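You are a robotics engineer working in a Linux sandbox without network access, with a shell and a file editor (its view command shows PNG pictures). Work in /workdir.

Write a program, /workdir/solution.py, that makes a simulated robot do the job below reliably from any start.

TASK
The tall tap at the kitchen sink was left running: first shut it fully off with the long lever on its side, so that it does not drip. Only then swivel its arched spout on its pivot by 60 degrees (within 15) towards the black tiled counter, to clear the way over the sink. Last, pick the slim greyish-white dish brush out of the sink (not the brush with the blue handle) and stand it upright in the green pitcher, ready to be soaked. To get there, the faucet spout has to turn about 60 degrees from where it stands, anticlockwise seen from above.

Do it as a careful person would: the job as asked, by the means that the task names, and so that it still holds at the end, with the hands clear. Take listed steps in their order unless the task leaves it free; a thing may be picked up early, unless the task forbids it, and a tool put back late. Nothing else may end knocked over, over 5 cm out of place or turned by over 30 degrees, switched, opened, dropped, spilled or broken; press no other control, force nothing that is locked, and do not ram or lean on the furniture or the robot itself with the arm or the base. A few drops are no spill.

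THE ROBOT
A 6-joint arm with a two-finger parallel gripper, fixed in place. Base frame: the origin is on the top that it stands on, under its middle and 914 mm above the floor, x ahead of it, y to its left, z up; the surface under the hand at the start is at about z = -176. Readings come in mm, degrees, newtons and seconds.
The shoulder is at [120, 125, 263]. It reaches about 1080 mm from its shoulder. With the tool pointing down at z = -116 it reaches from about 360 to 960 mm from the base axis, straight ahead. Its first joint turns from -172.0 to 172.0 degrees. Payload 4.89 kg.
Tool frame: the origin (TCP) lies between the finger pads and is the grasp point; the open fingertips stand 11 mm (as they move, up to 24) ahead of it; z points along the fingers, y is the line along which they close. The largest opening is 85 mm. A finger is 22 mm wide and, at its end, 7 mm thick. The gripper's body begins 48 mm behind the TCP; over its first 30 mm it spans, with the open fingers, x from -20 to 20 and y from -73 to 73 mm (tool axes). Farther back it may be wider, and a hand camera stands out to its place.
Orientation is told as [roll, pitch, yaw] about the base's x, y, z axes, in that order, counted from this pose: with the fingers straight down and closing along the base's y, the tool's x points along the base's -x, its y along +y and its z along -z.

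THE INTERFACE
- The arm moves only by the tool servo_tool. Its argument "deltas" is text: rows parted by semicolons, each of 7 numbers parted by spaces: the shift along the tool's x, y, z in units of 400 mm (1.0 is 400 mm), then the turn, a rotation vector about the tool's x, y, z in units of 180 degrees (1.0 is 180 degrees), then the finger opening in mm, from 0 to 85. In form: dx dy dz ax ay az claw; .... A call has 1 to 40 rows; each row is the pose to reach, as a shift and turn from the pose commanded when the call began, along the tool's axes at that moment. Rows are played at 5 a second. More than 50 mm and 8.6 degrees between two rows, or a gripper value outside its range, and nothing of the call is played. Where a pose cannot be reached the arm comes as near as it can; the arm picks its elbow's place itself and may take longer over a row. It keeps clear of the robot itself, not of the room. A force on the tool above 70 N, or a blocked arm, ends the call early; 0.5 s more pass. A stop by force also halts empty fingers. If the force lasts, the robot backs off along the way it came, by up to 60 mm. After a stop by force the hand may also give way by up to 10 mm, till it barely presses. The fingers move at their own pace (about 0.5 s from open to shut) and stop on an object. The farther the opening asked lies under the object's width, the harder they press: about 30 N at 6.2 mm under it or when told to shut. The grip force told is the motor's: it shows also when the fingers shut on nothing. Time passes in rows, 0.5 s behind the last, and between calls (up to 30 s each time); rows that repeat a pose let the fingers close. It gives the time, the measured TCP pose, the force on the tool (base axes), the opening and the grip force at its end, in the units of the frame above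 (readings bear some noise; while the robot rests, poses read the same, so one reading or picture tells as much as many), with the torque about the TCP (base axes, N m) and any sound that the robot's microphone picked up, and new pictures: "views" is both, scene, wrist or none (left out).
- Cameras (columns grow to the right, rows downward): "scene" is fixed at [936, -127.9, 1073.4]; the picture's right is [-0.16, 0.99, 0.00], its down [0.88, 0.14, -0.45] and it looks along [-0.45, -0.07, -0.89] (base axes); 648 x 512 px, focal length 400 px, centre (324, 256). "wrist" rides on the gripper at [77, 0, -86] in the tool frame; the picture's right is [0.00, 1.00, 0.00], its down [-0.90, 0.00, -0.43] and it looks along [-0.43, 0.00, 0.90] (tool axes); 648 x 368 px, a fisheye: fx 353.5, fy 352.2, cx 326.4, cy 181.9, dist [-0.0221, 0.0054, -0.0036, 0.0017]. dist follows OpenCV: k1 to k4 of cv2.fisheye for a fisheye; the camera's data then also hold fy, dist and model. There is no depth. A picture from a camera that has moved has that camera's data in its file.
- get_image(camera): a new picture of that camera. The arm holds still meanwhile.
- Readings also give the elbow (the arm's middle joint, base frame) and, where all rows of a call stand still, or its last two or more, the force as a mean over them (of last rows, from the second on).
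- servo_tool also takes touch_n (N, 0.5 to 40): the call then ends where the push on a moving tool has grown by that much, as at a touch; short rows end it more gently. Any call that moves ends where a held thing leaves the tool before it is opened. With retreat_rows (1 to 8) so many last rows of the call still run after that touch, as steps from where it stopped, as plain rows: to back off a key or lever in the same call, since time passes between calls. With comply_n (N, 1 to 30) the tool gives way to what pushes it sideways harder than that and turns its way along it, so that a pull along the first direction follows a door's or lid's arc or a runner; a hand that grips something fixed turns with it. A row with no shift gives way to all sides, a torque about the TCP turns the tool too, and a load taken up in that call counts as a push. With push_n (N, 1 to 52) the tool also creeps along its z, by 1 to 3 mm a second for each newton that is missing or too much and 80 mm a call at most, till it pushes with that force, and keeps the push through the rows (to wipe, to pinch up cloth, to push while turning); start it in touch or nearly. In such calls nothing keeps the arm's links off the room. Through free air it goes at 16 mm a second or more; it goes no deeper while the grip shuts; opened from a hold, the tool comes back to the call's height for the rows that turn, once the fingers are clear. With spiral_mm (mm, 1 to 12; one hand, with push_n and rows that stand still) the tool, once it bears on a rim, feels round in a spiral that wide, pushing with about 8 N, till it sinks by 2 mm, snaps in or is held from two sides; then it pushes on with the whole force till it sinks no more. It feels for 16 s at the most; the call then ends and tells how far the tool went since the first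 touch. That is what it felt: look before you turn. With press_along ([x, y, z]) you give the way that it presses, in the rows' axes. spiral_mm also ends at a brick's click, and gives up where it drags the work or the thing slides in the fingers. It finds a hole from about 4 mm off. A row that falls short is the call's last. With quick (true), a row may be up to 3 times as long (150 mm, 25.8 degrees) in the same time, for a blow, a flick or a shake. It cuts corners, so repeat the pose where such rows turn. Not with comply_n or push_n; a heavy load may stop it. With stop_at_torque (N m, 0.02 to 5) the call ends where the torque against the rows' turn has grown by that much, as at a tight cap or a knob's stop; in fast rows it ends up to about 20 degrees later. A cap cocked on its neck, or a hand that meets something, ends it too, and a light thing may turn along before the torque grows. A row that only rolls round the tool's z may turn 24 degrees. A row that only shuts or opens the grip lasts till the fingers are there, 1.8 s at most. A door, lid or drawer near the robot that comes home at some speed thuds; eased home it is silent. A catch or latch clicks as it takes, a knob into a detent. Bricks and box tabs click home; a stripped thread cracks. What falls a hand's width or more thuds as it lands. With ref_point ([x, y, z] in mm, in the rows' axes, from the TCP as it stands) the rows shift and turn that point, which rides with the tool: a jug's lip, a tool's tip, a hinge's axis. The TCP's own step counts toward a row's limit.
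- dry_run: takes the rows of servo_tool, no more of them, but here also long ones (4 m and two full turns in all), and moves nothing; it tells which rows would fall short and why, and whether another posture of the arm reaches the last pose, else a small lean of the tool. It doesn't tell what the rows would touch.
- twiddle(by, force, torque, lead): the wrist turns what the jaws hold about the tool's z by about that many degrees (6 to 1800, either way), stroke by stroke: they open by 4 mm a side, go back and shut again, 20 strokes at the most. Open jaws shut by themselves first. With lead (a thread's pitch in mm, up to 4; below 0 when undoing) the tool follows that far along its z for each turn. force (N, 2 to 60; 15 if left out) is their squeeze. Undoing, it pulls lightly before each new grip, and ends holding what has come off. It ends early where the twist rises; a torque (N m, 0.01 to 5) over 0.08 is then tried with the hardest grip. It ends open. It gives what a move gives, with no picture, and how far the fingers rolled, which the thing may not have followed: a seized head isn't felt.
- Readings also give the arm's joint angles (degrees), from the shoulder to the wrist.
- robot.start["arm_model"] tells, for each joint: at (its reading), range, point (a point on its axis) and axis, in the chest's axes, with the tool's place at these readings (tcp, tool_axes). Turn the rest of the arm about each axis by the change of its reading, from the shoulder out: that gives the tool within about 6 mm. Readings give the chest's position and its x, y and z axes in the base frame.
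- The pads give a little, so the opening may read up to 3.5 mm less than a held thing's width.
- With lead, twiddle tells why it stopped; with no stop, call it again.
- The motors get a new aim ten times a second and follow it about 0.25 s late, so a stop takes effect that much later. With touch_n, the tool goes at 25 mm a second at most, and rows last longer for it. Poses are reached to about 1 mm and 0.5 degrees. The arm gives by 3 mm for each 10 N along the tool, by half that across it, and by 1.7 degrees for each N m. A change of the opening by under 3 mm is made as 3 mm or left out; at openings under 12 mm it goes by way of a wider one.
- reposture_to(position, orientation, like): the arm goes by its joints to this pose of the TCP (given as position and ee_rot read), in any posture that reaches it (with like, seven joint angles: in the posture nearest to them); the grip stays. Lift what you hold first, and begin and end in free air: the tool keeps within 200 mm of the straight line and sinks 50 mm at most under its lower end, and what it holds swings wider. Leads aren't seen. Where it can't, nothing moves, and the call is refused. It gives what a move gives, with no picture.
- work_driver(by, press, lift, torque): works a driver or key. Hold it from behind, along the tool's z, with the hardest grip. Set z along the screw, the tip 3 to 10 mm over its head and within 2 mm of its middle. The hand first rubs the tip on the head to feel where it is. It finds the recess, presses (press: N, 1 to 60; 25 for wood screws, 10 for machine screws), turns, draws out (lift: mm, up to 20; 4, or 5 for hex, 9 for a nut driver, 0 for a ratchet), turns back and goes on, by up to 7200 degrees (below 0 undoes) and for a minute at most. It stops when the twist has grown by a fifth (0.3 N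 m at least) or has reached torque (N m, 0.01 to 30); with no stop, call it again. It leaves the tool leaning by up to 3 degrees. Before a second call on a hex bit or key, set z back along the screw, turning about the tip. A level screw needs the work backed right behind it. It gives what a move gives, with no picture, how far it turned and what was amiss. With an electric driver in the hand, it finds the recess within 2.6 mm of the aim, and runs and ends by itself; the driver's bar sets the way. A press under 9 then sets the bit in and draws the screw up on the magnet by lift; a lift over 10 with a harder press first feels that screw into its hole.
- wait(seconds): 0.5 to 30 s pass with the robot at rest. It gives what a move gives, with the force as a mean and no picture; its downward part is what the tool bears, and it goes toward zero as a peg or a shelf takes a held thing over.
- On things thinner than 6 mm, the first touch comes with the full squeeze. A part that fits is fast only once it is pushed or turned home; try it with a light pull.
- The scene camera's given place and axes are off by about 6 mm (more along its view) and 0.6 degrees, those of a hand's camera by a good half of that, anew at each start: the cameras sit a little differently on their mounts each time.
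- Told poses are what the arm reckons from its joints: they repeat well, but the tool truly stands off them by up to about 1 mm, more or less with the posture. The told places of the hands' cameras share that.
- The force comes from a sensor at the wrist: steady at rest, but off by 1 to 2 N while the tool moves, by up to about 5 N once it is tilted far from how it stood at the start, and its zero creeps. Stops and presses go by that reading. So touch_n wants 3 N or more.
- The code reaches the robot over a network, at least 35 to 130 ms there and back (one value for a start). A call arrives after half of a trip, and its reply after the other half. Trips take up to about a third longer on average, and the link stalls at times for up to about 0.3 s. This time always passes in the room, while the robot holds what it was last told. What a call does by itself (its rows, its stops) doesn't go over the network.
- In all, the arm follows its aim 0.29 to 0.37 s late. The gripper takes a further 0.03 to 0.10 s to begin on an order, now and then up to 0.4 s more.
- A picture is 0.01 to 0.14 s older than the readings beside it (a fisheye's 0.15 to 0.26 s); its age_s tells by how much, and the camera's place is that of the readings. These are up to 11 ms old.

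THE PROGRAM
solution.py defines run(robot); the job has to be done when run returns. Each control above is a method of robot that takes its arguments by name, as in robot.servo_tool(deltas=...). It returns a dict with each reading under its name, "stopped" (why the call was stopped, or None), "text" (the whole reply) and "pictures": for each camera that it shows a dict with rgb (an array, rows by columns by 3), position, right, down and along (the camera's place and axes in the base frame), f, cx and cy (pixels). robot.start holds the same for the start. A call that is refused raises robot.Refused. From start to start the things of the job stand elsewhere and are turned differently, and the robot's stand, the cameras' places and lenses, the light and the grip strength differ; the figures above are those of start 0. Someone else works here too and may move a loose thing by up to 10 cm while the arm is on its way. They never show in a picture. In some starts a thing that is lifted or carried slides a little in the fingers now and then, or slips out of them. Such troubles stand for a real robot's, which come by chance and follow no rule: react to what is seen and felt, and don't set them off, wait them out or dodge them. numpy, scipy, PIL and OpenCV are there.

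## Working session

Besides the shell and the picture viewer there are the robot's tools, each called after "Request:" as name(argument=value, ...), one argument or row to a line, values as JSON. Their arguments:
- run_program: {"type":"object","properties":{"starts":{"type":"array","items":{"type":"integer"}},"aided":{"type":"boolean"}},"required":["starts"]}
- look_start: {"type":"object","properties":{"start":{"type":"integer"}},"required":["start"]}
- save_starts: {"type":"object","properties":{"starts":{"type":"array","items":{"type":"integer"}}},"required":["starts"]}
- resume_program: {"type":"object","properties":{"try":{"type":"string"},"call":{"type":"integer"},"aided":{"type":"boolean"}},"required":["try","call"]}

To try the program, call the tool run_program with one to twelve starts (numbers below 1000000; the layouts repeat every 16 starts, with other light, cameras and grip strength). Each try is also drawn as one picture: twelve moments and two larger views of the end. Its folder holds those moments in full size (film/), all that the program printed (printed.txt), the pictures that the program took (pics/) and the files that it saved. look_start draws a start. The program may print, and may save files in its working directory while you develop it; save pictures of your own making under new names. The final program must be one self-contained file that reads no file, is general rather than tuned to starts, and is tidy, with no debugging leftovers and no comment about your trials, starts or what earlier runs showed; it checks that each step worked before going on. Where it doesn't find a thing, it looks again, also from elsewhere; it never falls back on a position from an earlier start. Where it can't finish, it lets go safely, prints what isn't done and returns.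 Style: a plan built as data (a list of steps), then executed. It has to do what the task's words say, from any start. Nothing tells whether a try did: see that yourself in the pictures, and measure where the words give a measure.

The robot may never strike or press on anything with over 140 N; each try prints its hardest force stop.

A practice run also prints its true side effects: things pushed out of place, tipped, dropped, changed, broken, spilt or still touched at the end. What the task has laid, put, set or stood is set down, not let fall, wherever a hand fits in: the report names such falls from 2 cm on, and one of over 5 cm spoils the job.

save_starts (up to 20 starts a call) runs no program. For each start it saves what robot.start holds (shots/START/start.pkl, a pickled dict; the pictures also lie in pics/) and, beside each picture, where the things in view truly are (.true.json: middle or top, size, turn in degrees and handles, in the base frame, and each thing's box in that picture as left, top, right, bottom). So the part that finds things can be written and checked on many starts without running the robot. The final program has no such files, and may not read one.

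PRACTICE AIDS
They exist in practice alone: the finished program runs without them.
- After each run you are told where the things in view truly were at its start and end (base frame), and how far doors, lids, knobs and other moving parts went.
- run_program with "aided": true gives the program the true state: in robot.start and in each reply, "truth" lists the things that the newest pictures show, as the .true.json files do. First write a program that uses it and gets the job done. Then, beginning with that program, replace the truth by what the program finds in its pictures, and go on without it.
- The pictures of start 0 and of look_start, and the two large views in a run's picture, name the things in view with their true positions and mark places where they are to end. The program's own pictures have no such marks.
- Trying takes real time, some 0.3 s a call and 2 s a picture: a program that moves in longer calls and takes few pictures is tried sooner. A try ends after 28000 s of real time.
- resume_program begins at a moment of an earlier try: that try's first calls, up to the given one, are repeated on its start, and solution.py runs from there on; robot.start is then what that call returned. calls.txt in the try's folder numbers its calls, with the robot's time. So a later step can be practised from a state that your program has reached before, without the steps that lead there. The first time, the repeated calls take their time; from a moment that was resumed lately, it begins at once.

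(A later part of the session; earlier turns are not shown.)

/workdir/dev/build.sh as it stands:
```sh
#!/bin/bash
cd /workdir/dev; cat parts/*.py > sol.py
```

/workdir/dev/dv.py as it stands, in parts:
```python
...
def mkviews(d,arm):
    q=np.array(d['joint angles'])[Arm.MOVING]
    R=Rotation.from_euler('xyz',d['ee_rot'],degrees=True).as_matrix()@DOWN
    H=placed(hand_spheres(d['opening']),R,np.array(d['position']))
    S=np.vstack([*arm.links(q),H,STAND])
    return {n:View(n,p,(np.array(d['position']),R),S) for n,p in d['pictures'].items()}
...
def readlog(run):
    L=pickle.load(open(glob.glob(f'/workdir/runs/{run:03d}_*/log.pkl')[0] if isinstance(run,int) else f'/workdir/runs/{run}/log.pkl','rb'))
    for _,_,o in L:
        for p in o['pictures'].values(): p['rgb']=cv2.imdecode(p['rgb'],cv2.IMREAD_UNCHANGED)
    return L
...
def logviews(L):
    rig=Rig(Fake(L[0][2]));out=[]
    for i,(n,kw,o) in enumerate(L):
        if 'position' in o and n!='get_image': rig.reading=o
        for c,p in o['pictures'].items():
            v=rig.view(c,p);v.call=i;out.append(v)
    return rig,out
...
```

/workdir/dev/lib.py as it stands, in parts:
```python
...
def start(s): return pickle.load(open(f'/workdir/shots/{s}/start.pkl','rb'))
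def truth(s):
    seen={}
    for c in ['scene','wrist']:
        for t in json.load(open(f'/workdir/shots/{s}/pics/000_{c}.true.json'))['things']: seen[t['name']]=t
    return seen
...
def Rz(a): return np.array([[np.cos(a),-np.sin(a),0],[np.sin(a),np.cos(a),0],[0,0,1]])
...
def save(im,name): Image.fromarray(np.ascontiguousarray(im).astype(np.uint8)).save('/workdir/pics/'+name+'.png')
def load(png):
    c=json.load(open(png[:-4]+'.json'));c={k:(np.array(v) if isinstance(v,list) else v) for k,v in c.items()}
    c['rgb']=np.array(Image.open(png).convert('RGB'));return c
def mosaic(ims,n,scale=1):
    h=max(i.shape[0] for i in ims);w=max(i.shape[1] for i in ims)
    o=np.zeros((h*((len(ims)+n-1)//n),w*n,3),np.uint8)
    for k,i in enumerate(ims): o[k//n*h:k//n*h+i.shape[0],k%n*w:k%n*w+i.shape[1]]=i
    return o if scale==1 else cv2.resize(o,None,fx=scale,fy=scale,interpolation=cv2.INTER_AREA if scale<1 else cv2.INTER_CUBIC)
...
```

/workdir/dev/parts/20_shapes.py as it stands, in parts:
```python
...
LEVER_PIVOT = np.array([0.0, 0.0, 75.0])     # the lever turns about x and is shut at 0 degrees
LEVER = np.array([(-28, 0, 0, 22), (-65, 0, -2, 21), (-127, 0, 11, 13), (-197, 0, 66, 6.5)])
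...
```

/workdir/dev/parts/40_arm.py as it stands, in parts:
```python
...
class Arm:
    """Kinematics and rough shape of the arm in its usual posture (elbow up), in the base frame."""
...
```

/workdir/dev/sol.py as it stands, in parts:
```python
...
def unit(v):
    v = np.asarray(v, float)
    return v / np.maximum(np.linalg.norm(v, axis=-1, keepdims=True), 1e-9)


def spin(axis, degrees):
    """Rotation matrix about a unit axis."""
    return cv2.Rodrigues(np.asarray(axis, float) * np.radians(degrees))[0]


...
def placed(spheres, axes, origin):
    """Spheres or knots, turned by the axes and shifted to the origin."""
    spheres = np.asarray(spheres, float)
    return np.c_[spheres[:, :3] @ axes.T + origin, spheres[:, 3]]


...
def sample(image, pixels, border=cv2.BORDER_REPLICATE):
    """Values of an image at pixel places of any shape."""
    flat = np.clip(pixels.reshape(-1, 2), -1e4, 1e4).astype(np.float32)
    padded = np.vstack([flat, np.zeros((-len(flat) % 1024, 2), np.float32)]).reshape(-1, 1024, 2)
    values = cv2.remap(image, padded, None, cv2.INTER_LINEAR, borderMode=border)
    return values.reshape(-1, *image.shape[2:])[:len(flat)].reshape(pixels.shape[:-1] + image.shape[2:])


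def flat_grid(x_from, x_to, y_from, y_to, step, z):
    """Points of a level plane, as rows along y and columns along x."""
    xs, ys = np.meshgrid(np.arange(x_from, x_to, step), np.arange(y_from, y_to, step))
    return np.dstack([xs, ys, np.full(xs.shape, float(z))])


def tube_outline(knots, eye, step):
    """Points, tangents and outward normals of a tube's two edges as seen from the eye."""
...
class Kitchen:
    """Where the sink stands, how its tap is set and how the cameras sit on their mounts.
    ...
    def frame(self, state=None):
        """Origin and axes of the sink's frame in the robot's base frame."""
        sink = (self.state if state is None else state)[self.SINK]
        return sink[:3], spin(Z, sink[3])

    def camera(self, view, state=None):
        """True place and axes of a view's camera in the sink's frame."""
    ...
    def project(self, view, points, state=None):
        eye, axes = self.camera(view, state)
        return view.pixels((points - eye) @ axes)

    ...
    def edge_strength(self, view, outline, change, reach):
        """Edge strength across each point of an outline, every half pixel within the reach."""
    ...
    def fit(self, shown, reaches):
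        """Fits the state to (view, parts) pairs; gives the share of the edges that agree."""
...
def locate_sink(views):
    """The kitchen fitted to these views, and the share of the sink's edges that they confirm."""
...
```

```bash
cd /workdir; cat runs/006_start0/printed.txt | head -60; cd dev; python - <<'EOF'
from dv import *
L=readlog(6);rig,V=logviews(L)
print([(v.call,v.name) for v in V])
lib.save(lib.mosaic([v.rgb for v in V if v.name=='wrist'][3:],2),'a')
EOF
```

```text
0.9469139332860687 [ 618.3 -388.5    0.2    0.1   45.     0.    -3.8   -0.2   -3.1   -0.1   -0.1    0.1    1.    -1.3   -0.5    0.3    0.1   -0.4]
  1 servo_tool {} 3.0 [504.2, -83.7, 523.1] [-0.1, 0.4, -0.3] [-0.06, 0.0, 0.04] 85.2 0.0 None
0.9458052620970056 [ 614.2 -388.7    1.6    0.1   45.     0.    -3.8   -0.2   -3.     0.    -0.     0.1    1.3   -2.2    0.1    0.4    0.1   -0.4]
  4 servo_tool {} 7.6 [439.7, -169.6, 360.1] [0.2, 1.3, -0.7] [-0.2, 0.03, 0.03] 85.2 0.1 None
0.8428994701201049 [ 611.5 -388.9    1.3    0.1   45.     0.3   -3.7   -0.3   -3.1    0.2   -0.     0.    -0.1   -3.     0.6    0.5    0.1   -0.5]
  6 servo_tool {} 12.4 [449.8, -293.5, 197.2] [0.4, 2.3, -1.7] [-0.39, 0.0, -0.04] 38.4 0.1 None
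19.710500350074543
  8 servo_tool {} 14.4 [430.5, -365.5, 145.4] [0.1, 2.4, -1.0] [-0.32, -0.01, 0.02] 38.4 0.1 None
  11 servo_tool {'touch_n': 6} 18.1 [440.0, -413.5, 112.4] [0.3, 2.9, -1.7] [-0.43, 0.01, -0.04] 38.4 0.0 None
  13 servo_tool {} 20.2 [438.1, -412.2, 109.9] [-5.9, 8.7, -1.1] [-0.08, 0.15, -0.25] 26.4 29.6 None
  14 servo_tool {} 21.8 [438.2, -411.6, 110.4] [-19.3, 8.3, -11.2] [-0.33, -0.06, -0.33] 26.4 29.7 None
  15 wait {'seconds': 0.5} 22.9 [438.2, -411.5, 110.5] [-19.1, 8.4, -11.0] [-0.35, -0.15, -0.22] 26.4 30.1 None
40 [-2.9 -0.4 -4. ] [-19.1   8.4 -11. ] -0.6023377999180668
  16 servo_tool {} 24.7 [438.3, -407.5, 113.8] [-26.5, 8.3, -22.5] [-0.38, -0.02, -0.14] 26.4 29.7 None
  17 wait {'seconds': 0.5} 25.8 [438.3, -407.5, 113.8] [-26.6, 8.7, -22.5] [-0.4, -0.01, -0.14] 26.4 29.8 None
35 [-2.8  0.6 -3.1] [-26.6   8.8 -22.5] -5.728873392503797
  18 servo_tool {} 27.6 [438.6, -404.3, 115.8] [-35.2, 11.1, -31.6] [-0.3, 0.19, -0.26] 26.4 29.9 None
  19 wait {'seconds': 0.5} 28.7 [438.6, -404.2, 115.9] [-35.2, 11.0, -31.9] [-0.3, 0.18, -0.26] 26.4 29.8 None
30 [-2.5  0.6 -3. ] [-35.2  11.1 -31.9] -6.35380474987196
  20 servo_tool {} 30.5 [438.5, -401.3, 117.3] [-42.7, 12.2, -39.8] [-0.26, 0.18, -0.3] 25.9 30.0 None
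  21 wait {'seconds': 0.5} 31.6 [438.5, -401.3, 117.3] [-42.3, 12.1, -40.2] [-0.3, 0.18, -0.35] 25.9 29.8 None
25 [-2.6  0.1 -3.4] [-42.3  12.2 -40.2] -5.935001057768519
  22 servo_tool {} 33.4 [438.6, -397.8, 118.5] [-3.8, 5.5, -1.9] [-0.35, -0.23, 0.02] 26.4 29.8 stopped in row 5: the held thing left the tool; the commanded pose is now the measured one
  23 wait {'seconds': 0.5} 34.6 [438.6, -397.9, 118.4] [-2.5, 5.4, -1.7] [-0.25, -0.01, -0.01] 26.4 30.0 None
20 [-2.5 -0.  -3.8] [-2.5  5.4 -1.7] 4.498282489219305
  25 servo_tool {} 36.5 [438.7, -396.7, 118.9] [-10.4, -2.0, -13.8] [-0.58, -0.08, 0.02] 26.4 29.5 None
  26 wait {'seconds': 0.5} 37.6 [438.7, -396.6, 119.0] [-10.2, -1.9, -14.2] [-0.62, -0.11, 0.01] 26.4 29.9 None
15 [-2.4 -2.4 -4.3] [-10.2  -1.9 -14.2] -5.487879823339401
  27 servo_tool {} 39.6 [438.6, -390.7, 120.4] [-17.9, -1.8, -24.3] [-0.5, -0.18, -0.1] 26.4 29.5 None
  28 wait {'seconds': 0.5} 40.7 [438.6, -390.5, 120.5] [-17.8, -1.4, -26.1] [-0.46, -0.17, 0.03] 26.4 29.6 None
10 [-2.5 -0.  -3.6] [-17.8  -1.4 -26.1] -5.870725847648628
  29 servo_tool {} 42.5 [438.9, -387.3, 121.1] [-26.9, -3.9, -33.1] [-0.41, -0.06, -0.07] 26.4 29.9 None
  30 wait {'seconds': 0.5} 43.6 [438.9, -387.3, 121.1] [-26.7, -3.7, -32.9] [-0.34, -0.01, -0.19] 26.4 30.0 None
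5 [-2.2 -0.6 -3.6] [-26.7  -3.6 -32.9] -6.492308844179397
  31 servo_tool {} 45.4 [439.1, -383.5, 121.8] [-31.4, -5.2, -42.0] [-0.27, 0.18, -0.16] 26.4 29.8 None
  32 wait {'seconds': 0.5} 46.5 [439.1, -383.4, 121.8] [-31.3, -5.0, -42.3] [-0.3, 0.17, -0.18] 26.4 29.6 None
0 [-2.  -0.6 -3. ] [-31.3  -4.9 -42.3] -4.928173992890541
  34 servo_tool {} 48.3 [440.4, -378.4, 124.0] [-32.6, -2.5, -43.0] [-0.08, 0.96, -0.23] 26.4 29.7 None
  35 wait {'seconds': 0.5} 49.4 [440.5, -377.9, 124.3] [-31.7, -1.8, -42.3] [-0.13, 0.89, -0.22] 26.4 29.6 None
-5 [-0.5  1.1 -0.4] [-31.7  -1.7 -42.3] 1.96599600257458
  36 servo_tool {} 50.7 [451.4, -373.2, 140.8] [-0.4, 2.3, -1.7] [-0.4, -0.07, 0.05] 0.0 21.9 stopped in row 3: the held thing left the tool; the commanded pose is now the measured one
  37 wait {'seconds': 0.5} 51.8 [451.2, -373.2, 140.6] [-0.2, 2.2, -1.9] [-0.4, -0.06, 0.04] 0.0 21.7 None
-10 [10.2  2.  16.5] [-0.2  2.2 -1.9] 2.496954788555296
  38 servo_tool {} 55.0 [441.3, -371.1, 123.4] [0.4, 3.2, -0.1] [-0.35, 0.02, 0.0] 0.0 22.0 None
  39 wait {'seconds': 0.5} 56.1 [441.3, -371.1, 123.4] [0.5, 3.0, -0.7] [-0.32, 0.05, -0.05] 0.0 22.0 None
-15 [0.3 0.3 0.1] [ 0.5  3.  -0.7] 3.077835102274428
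t: 56.1
position: [441.3, -371.1, 123.4]
ee_rot: [53.1, -19.0, -154.0]
wrist_force: [0.5, 3.0, -0.7]
mean force: [0.44, 3.13, -0.61]
moment: [-0.32, 0.05, -0.05]
opening: 0.0
gripper_force: 22.0
joint angles: [-48.0, 42.8, 0.0, 136.2, 230.6, 114.1, 84.6]
elbow: [258.1, -210.0, 574.9]
chest position: [-0.0, 0.0, 263.0]
chest axes: [[1.0, 0.0, 0.0], [0.0, 1.0, 0.0], [0.0, 0.0, 1.0]]
  41 servo_tool {} 58.0 [441.2, -371.1, 123.4] [0.3, 2.0, -1.5] [-0.33, 0.0, -0.01] 37.9 0.0 None
  42 servo_tool {} 60.4 [449.3, -250.7, 209.2] [0.6, 1.9, -1.4] [-0.33, 0.02, -0.06] 37.9 0.1 None
[(0, 'scene'), (0, 'wrist'), (2, 'wrist'), (3, 'scene'), (5, 'wrist'), (7, 'wrist'), (9, 'wrist'), (10, 'scene'), (12, 'wrist'), (24, 'wrist'), (33, 'wrist'), (40, 'wrist'), (43, 'wrist'), (44, 'scene'), (46, 'wrist')]
```

View /workdir/pics/a.png

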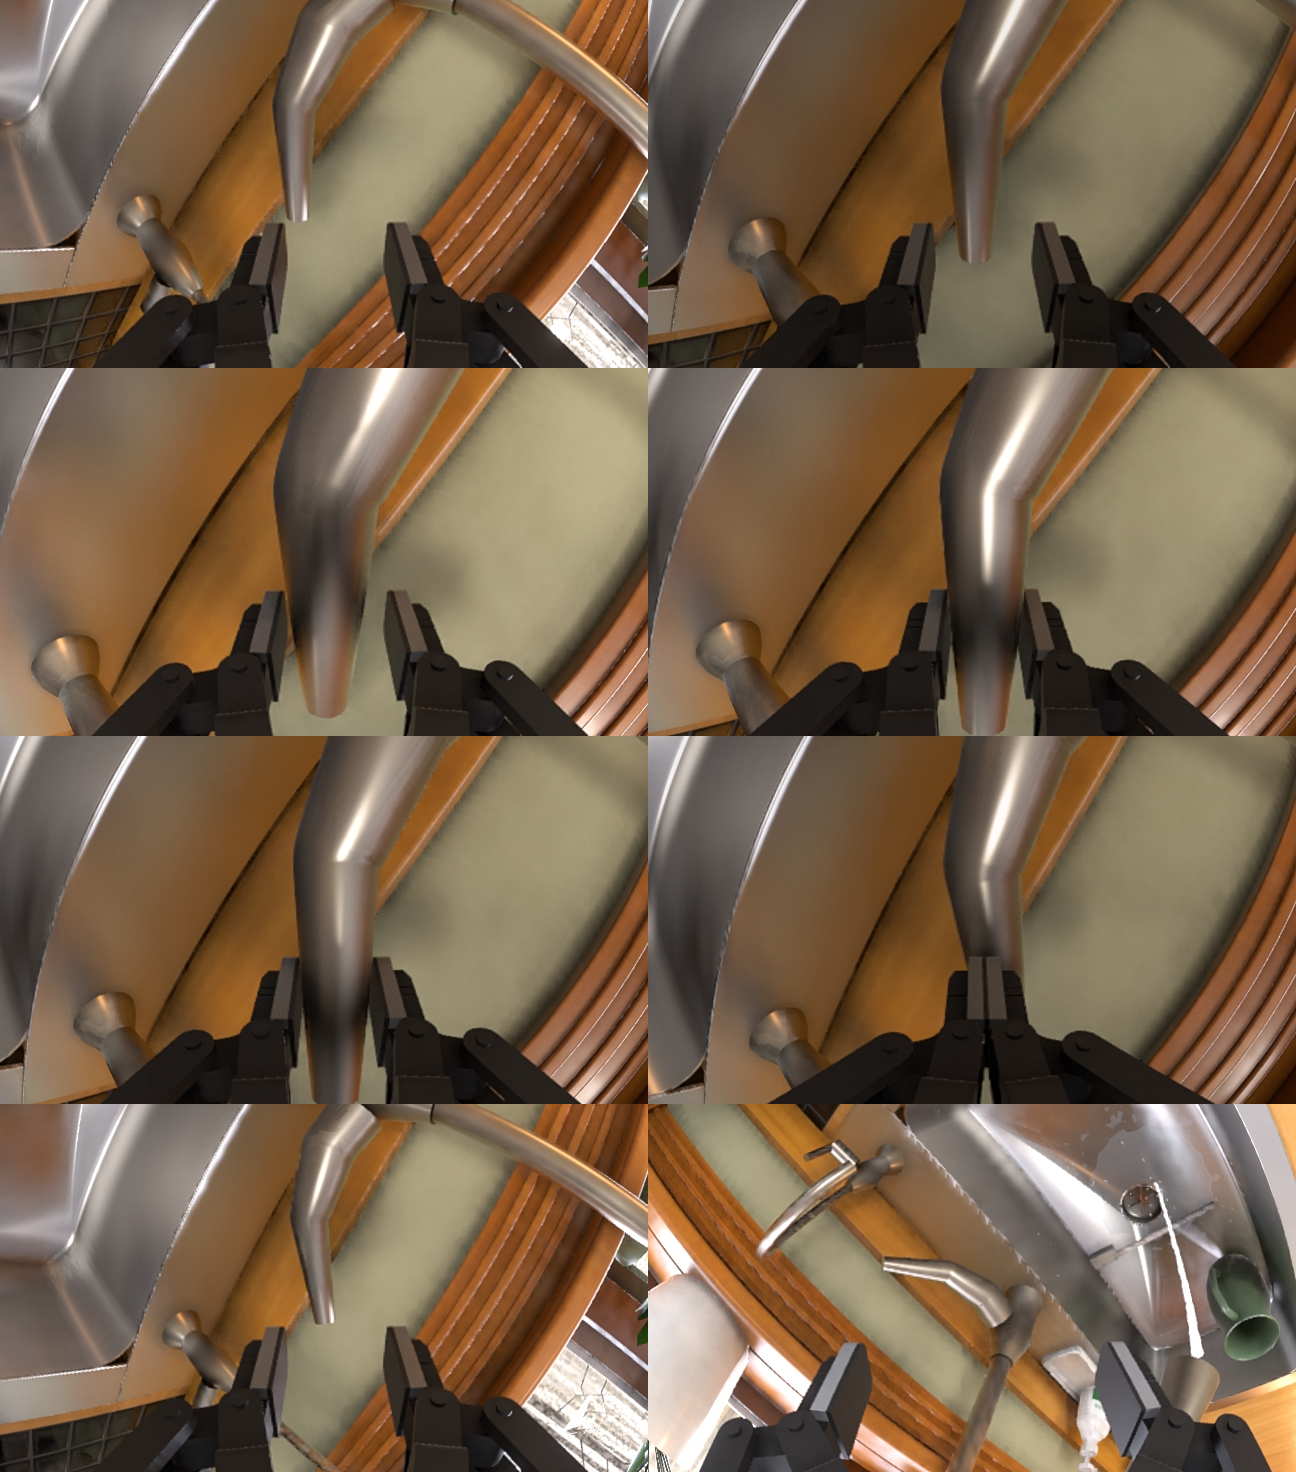

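```bash
cd /workdir/dev; cat > l1.py <<'EOF'
from dv import *
from scipy.optimize import least_squares
L=readlog(6);rig,V=logviews(L);V={(v.call,v.name[0]):v for v in V}
d0=lib.start(0);arm=Arm(d0);W=[mkviews(d0,arm)]
for i,l in enumerate(open('../runs/004_start0/printed.txt'),1):
    m=re.findall(r'\[.*?\]',l)
    if len(m)<4: continue
    d={'position':ast.literal_eval(m[1]),'ee_rot':ast.literal_eval(m[2]),'joint angles':ast.literal_eval(m[3]),'opening':85.2,'pictures':{c:lib.load(f'../runs/004_start0/pics/{i:03d}_{c}.png') for c in('wrist','scene')}}
    W.append(mkviews(d,arm))
k,g=locate_sink([W[0]['scene']]+[W[i]['wrist'] for i in(0,1,2)])
k.state[:4]=k.prior[:4]=610,-390,0,0
Kitchen.SPREAD=Kitchen.SPREAD.copy();Kitchen.SPREAD[:6]=.3,.3,.3,.03,.01,.01
k.prior[4:6]=k.state[4:6]=45,0
views=[W[i]['wrist'] for i in(0,1,2,3,4,6,7,8,9,10,12)]+[V[c,'w'] for c in(5,7,9,43,46)]
print(k.fit([(v,['sink','spout']) for v in views],(6,4,3,2)),k.state)
pickle.dump((k.state,),open('k0.pkl','wb'))
LV=[(W[i]['wrist'],45) for i in(2,3,6,8,12)]+[(V[c,'w'],45) for c in(5,7,9)]+[(V[c,'w'],28) for c in(43,46)]
def ov(v,th,kn,half=130):
    S=4;eye=k.camera(v)[0];kk=placed(kn,spin(X,th),LEVER_PIVOT)
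    c=k.project(v,kk[2,:3]);size=np.linalg.norm(k.project(v,kk[2,:3]+20*unit(np.cross(kk[2,:3]-eye,Z)))-c)/20*120
    sc=half*2/(2*size);M=np.array([[sc,0,half-sc*c[0]],[0,sc,half-sc*c[1]]])*1.5
    im=cv2.warpAffine(v.rgb,M,(half*3,half*3),flags=cv2.INTER_CUBIC).clip(0,255).astype(np.uint8)
    for uv in k.project(v,tube_outline(kk,eye,6)[0]): cv2.circle(im,np.int32((M@[*uv,1])*16),14,(0,255,255),-1,cv2.LINE_AA,4)
    return im
if __name__=='__main__':
    lib.save(lib.mosaic([ov(v,th,LEVER) for v,th in LV],4),'a')
EOF
python l1.py
```

```text
0.7387759258375997 [ 609.9 -390.     0.1    0.    45.     0.    -3.7   -0.4   -2.9    0.3   -0.2    0.1    0.     0.     0.     0.     0.     0. ]
```

View /workdir/pics/a.png

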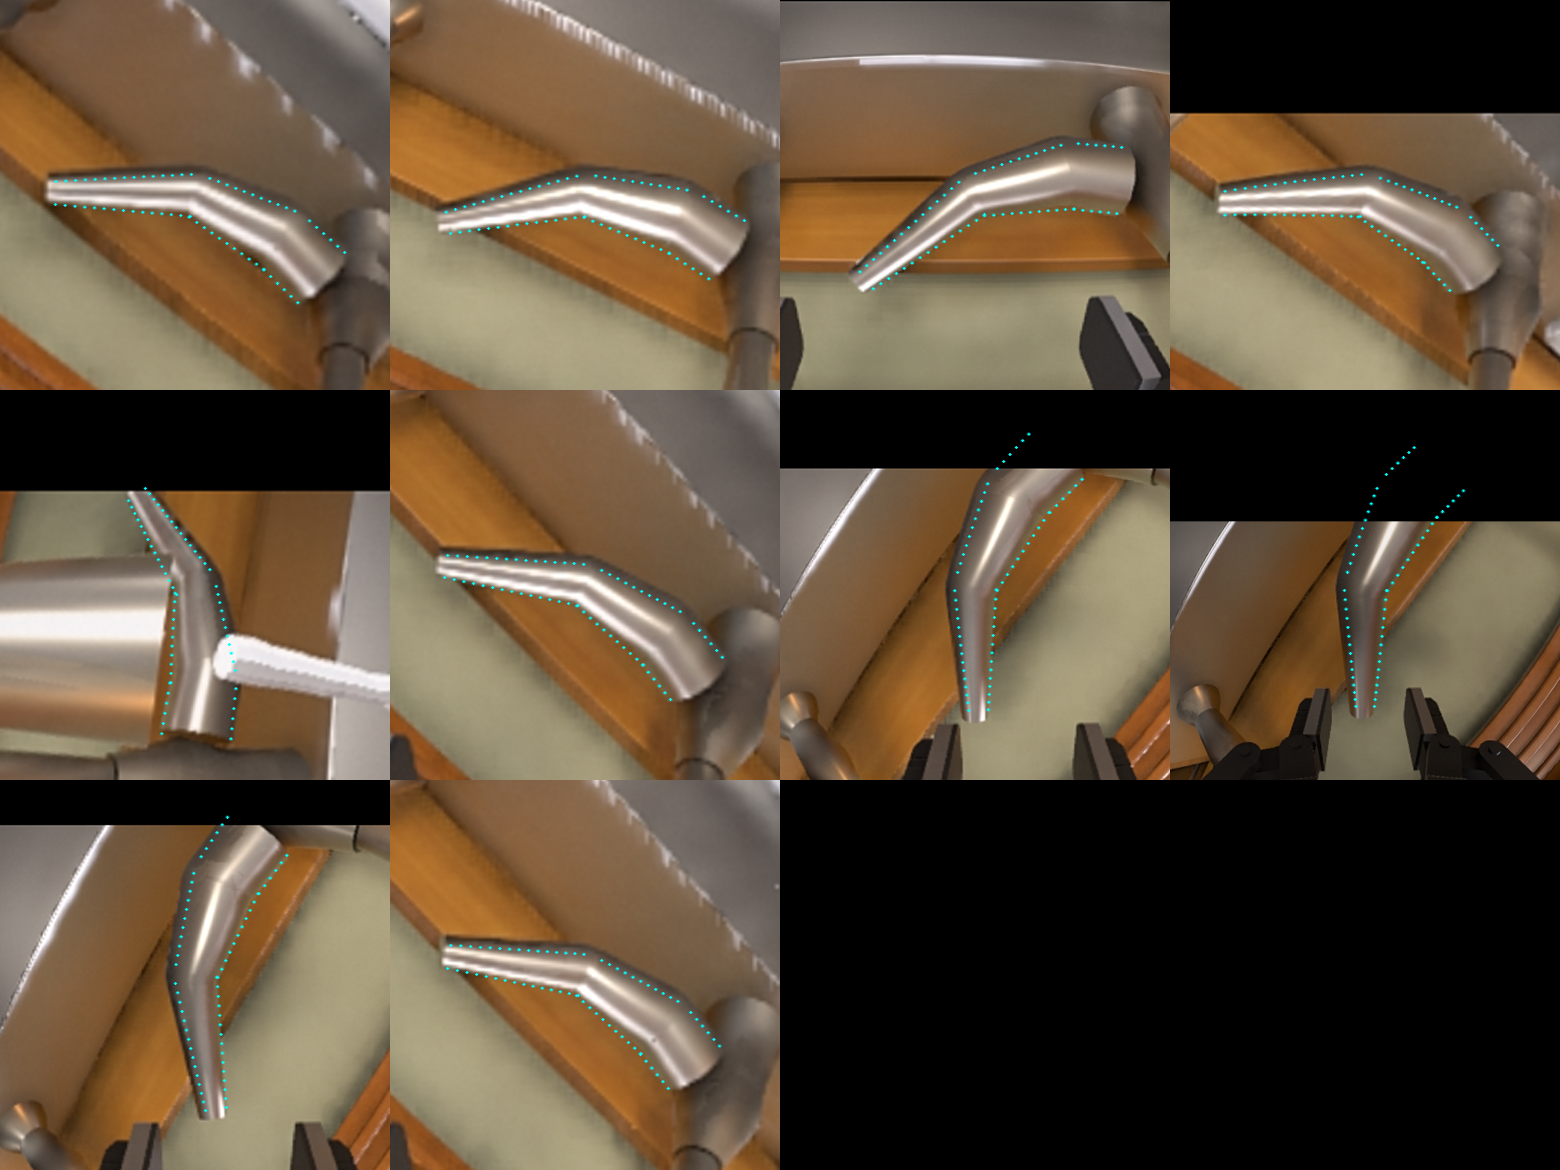

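```bash
cd /workdir/dev; cat > l2.py <<'EOF'
from l1 import *
kn=LEVER.astype(float).copy();kn[1,0]=-66
def outl(kn,v,th):
    eye=k.camera(v)[0];kk=placed(kn,spin(X,th),LEVER_PIVOT);P=[];T=[];N=[]
    for a,b,count in zip(kk,kk[1:],(4,9,14)):
        m=a+np.outer((np.arange(count)+.8)/(count+.6),b-a);side=unit(np.cross((b-a)[:3],m[:,:3]-eye))
        for n in(side,-side):P.append(m[:,:3]+n*m[:,3:]);T.append(unit((b-a)[:3]+n*(b-a)[3]));N.append(n)
    return np.vstack(P),np.vstack(T),np.vstack(N)
def mk(x):
    q=kn0.copy();q[0,[2,3]]+=x[:2];q[1,[2,3]]+=x[2:4];q[2,[0,2,3]]+=x[4:7];q[3,[2,3]]+=x[7:9];q[:,1]+=x[9]*np.array([0,0,.2,1]);return q
kn0=kn.copy();x=np.zeros(10)
for reach in(10,8,6,5,4):
    M=[]
    for v,th in LV:
        o=outl(mk(x),v,th);r=reach*min(1.5,200/np.linalg.norm(k.camera(v)[0]-o[0].mean(0)))
        r=max(2,round(r))
        s,off,px,ac,free=k.edge_strength(v,o,None,r)
        # use chroma only: steel against wood / green paint
        col=v.colour.copy();v.colour=col*np.float32([.25,1.2,1.5]);s,off,px,ac,free=k.edge_strength(v,o,None,r);v.colour=col
        b=np.argmax(s*np.exp(-.5*(off/r)**2),1);M.append((px+ac*off[b][:,None],ac,np.clip((s.max(1)-5)/20,0,1)))
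    f=lambda x:np.r_[np.concatenate([np.sum((k.project(v,outl(mk(x),v,th)[0])-m[0])*m[1],1)*m[2] for (v,th),m in zip(LV,M)]),x*.1]
    r=least_squares(f,x,loss='cauchy',f_scale=1);x=r.x;print(mk(x).round(1).tolist(),np.median(np.abs(r.fun)))
lib.save(lib.mosaic([ov(v,th,mk(x)) for v,th in LV],4),'a')
EOF
python l2.py
```

```text
0.7387759258375997 [ 609.9 -390.     0.1    0.    45.     0.    -3.7   -0.4   -2.9    0.3   -0.2    0.1    0.     0.     0.     0.     0.     0. ]
[[-28.0, 0.0, 0.9, 23.1], [-66.0, 0.0, -5.6, 23.1], [-128.6, 0.2, 8.8, 15.7], [-197.0, 1.2, 61.9, 7.9]] 0.26069210244030444
[[-28.0, 0.0, 1.7, 22.4], [-66.0, 0.0, -6.1, 23.5], [-128.6, 0.3, 8.7, 15.9], [-197.0, 1.7, 61.3, 8.1]] 0.2912853144734849
[[-28.0, 0.0, 1.6, 22.4], [-66.0, 0.0, -6.2, 23.5], [-128.7, 0.4, 8.8, 15.9], [-197.0, 1.9, 61.2, 8.1]] 0.4518439719819418
[[-28.0, 0.0, 1.6, 22.4], [-66.0, 0.0, -6.1, 23.4], [-128.7, 0.4, 8.8, 15.9], [-197.0, 2.2, 61.2, 8.0]] 0.2847710907143548
[[-28.0, 0.0, 1.6, 22.4], [-66.0, 0.0, -6.1, 23.4], [-128.7, 0.4, 8.8, 15.9], [-197.0, 2.1, 61.2, 8.1]] 0.3371850371668605
```

View /workdir/pics/a.png

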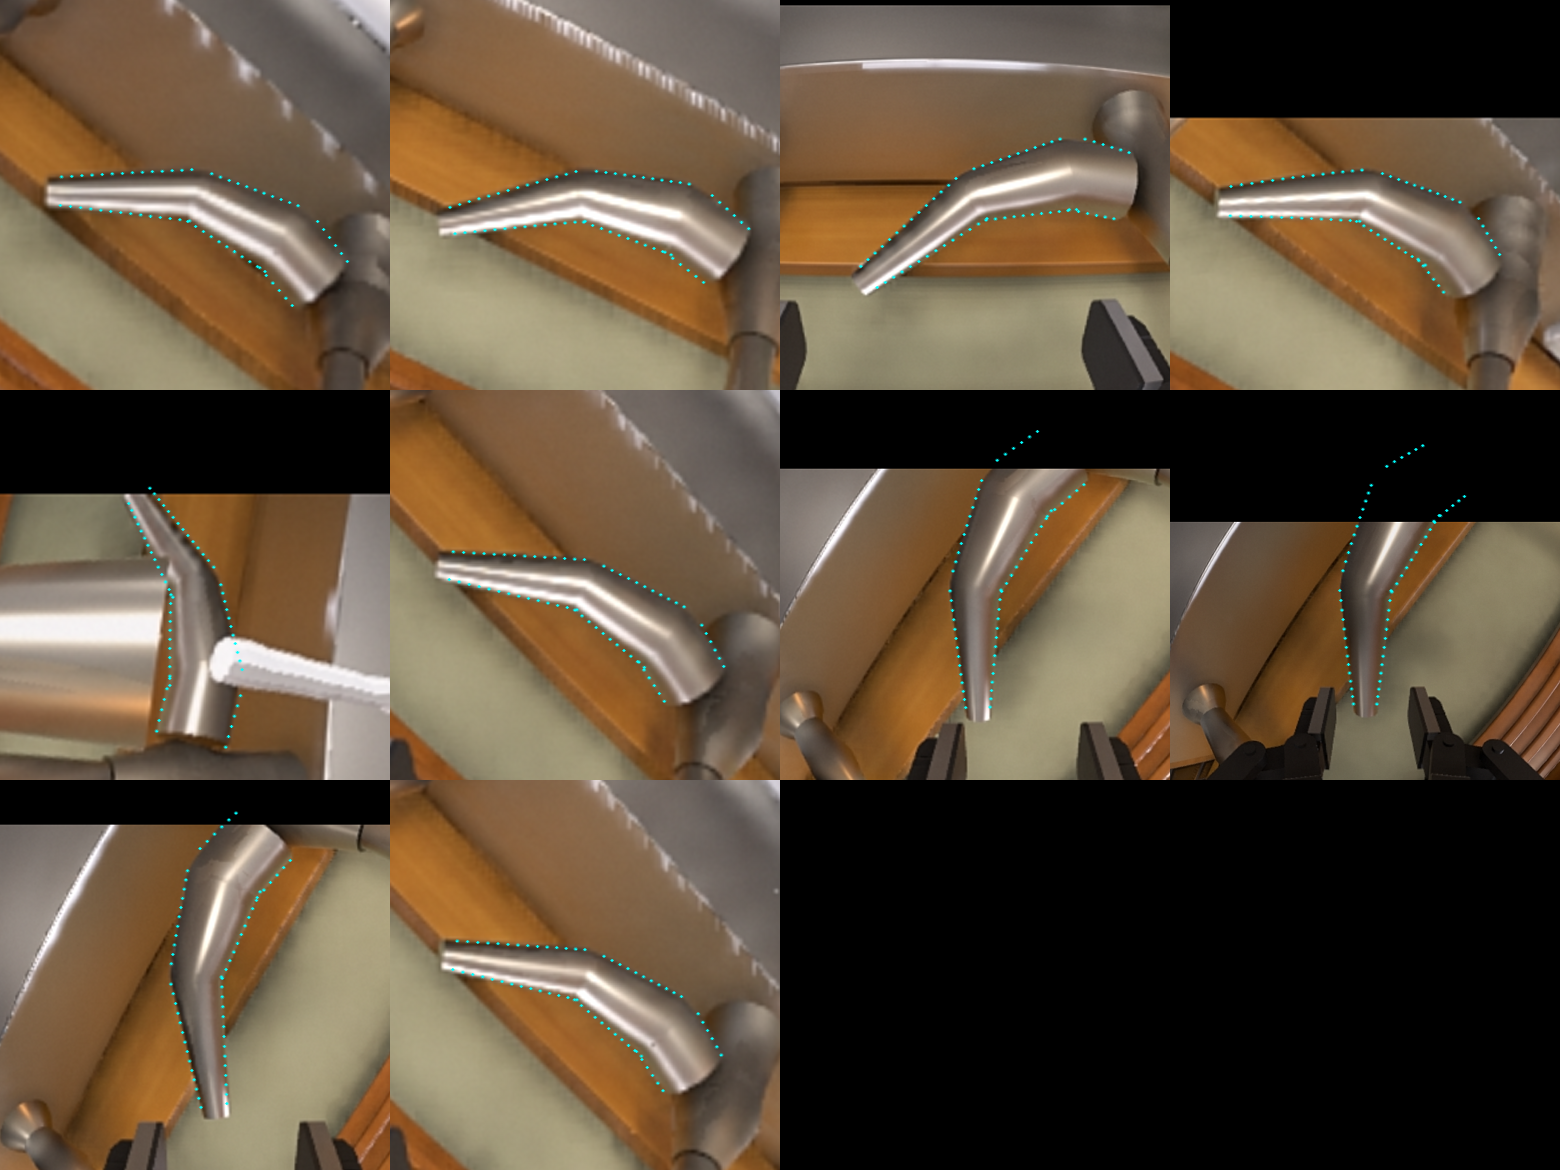

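```bash
cd /workdir; python - <<'EOF'
import json
for s in (0,5):
  j=json.load(open(f'shots/{s}/pics/000_scene.true.json'))
  print({k:v for k,v in j.items() if k!='things'})
  for t in j['things']: print(t)
EOF
cd dev; python - <<'EOF'
from dv import *
for s in range(16):
    t=lib.truth(s);fr=lib.frame(s);p=t['stoneware pitcher'];R=lib.Rz(fr[2]);
    print(s,R.T@(np.array(p['middle'])-[fr[0],fr[1],0]),{k:v for k,v in p.items() if 'turn' in k or 'yaw' in k})
EOF
```

```text
{'time_s': 0.0}
{'name': 'faucet lever', 'centre': [517.0, -396.0, 82.0], 'handles': [[440.0, -418.0, 104.0]], 'moves': 'turns', 'axis': [1.0, 0.0, 0.0], 'pivot': [580.0, -390.0, 75.0], 'now': 45.0, 'shut_open': [0.0, 45.0], 'box': [241, 232, 262, 302]}
{'name': 'faucet spout', 'centre': [610.0, -276.0, 315.0], 'handles': [[610.0, -285.0, 400.0]], 'moves': 'turns', 'axis': [0.0, 0.0, 1.0], 'pivot': [610.0, -390.0, 5.0], 'now': 0.0, 'shut_open': [0.0, 60.0], 'box': [220, 250, 351, 312]}
{'name': 'dish brush', 'centre': [692.0, -190.0, -166.0], 'size': [24.0, 28.0, 269.0], 'yaw': -90.0, 'tilt': 88, 'foot_top_z': [-182.0, -150.0], 'box': [272, 359, 360, 384]}
{'name': 'stoneware pitcher', 'centre': [848.0, -89.0, -85.0], 'size': [173.0, 122.0, 181.0], 'yaw': -159.0, 'tilt': 0, 'foot_top_z': [-176.0, 5.0], 'box': [320, 396, 368, 467]}
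{'time_s': 0.0}
{'name': 'faucet lever', 'centre': [85.0, -646.0, 82.0], 'handles': [[15.0, -607.0, 104.0]], 'moves': 'turns', 'axis': [0.71, -0.71, 0.0], 'pivot': [134.0, -686.0, 75.0], 'now': 45.0, 'shut_open': [0.0, 45.0], 'box': [342, 209, 450, 247]}
{'name': 'faucet spout', 'centre': [236.0, -627.0, 315.0], 'handles': [[230.0, -633.0, 400.0]], 'moves': 'turns', 'axis': [0.0, 0.0, 1.0], 'pivot': [156.0, -707.0, 5.0], 'now': 0.0, 'shut_open': [0.0, 60.0], 'box': [249, 163, 345, 347]}
{'name': 'dish brush', 'centre': [355.0, -624.0, -166.0], 'size': [24.0, 28.0, 269.0], 'yaw': -135.0, 'tilt': 88, 'foot_top_z': [-182.0, -150.0], 'box': [225, 247, 280, 360]}
{'name': 'stoneware pitcher', 'centre': [518.0, -777.0, -85.0], 'size': [173.0, 122.0, 181.0], 'yaw': 171.0, 'tilt': 0, 'foot_top_z': [-176.0, 5.0], 'box': [104, 224, 193, 293]}Traceback (most recent call last):
  File "<stdin>", line 4, in <module>
KeyError: 'middle'
```

```bash
cd /workdir/dev; sed -i 's/^LEVER = .*/LEVER = np.array([(-28, 0, 0, 22), (-66, 0, -5, 23), (-129, 0, 9, 16), (-197, 0, 62, 8)])/' parts/20_shapes.py; ./build.sh; cat > p1.py <<'EOF'
from l1 import *
ims=[]
for i in range(1,len(W)):
    v=W[i]['wrist'];eye=k.camera(v)[0];c=np.array([259,309,-85.]);uv=k.project(v,c)
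    print(i,eye,uv,np.linalg.norm(eye-c))
    if 0<uv[0]<648 and 0<uv[1]<368:
        side=unit(np.cross(Z,eye-c));up=unit(np.cross(eye-c,side))
        g=flat_grid(-130,130,-130,130,.7,0);P=c+g[...,:1]*side-g[...,1:2]*up
        ims.append(sample(v.rgb,k.project(v,P)).astype(np.uint8));cv2.putText(ims[-1],str(i),(5,20),0,.7,(255,255,0))
lib.save(lib.mosaic(ims,4),'a')
EOF
python p1.py
```

```text
0.7387759258375997 [ 609.9 -390.     0.1    0.    45.     0.    -3.7   -0.4   -2.9    0.3   -0.2    0.1    0.     0.     0.     0.     0.     0. ]
1 [-60.1 257.1 643. ] [366.3 280. ] 796.503617880782
2 [-203.6  298.5  562.8] [497.5 145.7] 796.0379627389808
3 [-173.9  331.1  402.5] [640.6  78.2] 652.3171378023053
4 [-173.2  282.2  241.3] [694.8 -64.9] 542.2357233764494
5 [-172.9  302.7  240.7] [ 710.9 -108.9] 540.9475195895909
6 [-152.9  182.2  271.8] [ 674.4 -114.6] 559.5597481586208
7 [-203.9  300.5  402.2] [634.3 101.5] 672.1093837772547
8 [-303.4  258.9  401.4] [480.3  57.2] 745.2276980246212
9 [-303.7  198.2  401.5] [500.8  70.9] 752.1084169440392
10 [-201.7  418.5  563.5] [373.5 270. ] 803.0290270879719
11 [ 60.3 436.6 564.2] [369.4 277.2] 690.7966178262415
12 [ 60.8 437.7 333.5] [377.  318.5] 480.63379073664174
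13 [149.2 418.2 333.7] [346.5 185. ] 446.4396979228236
```

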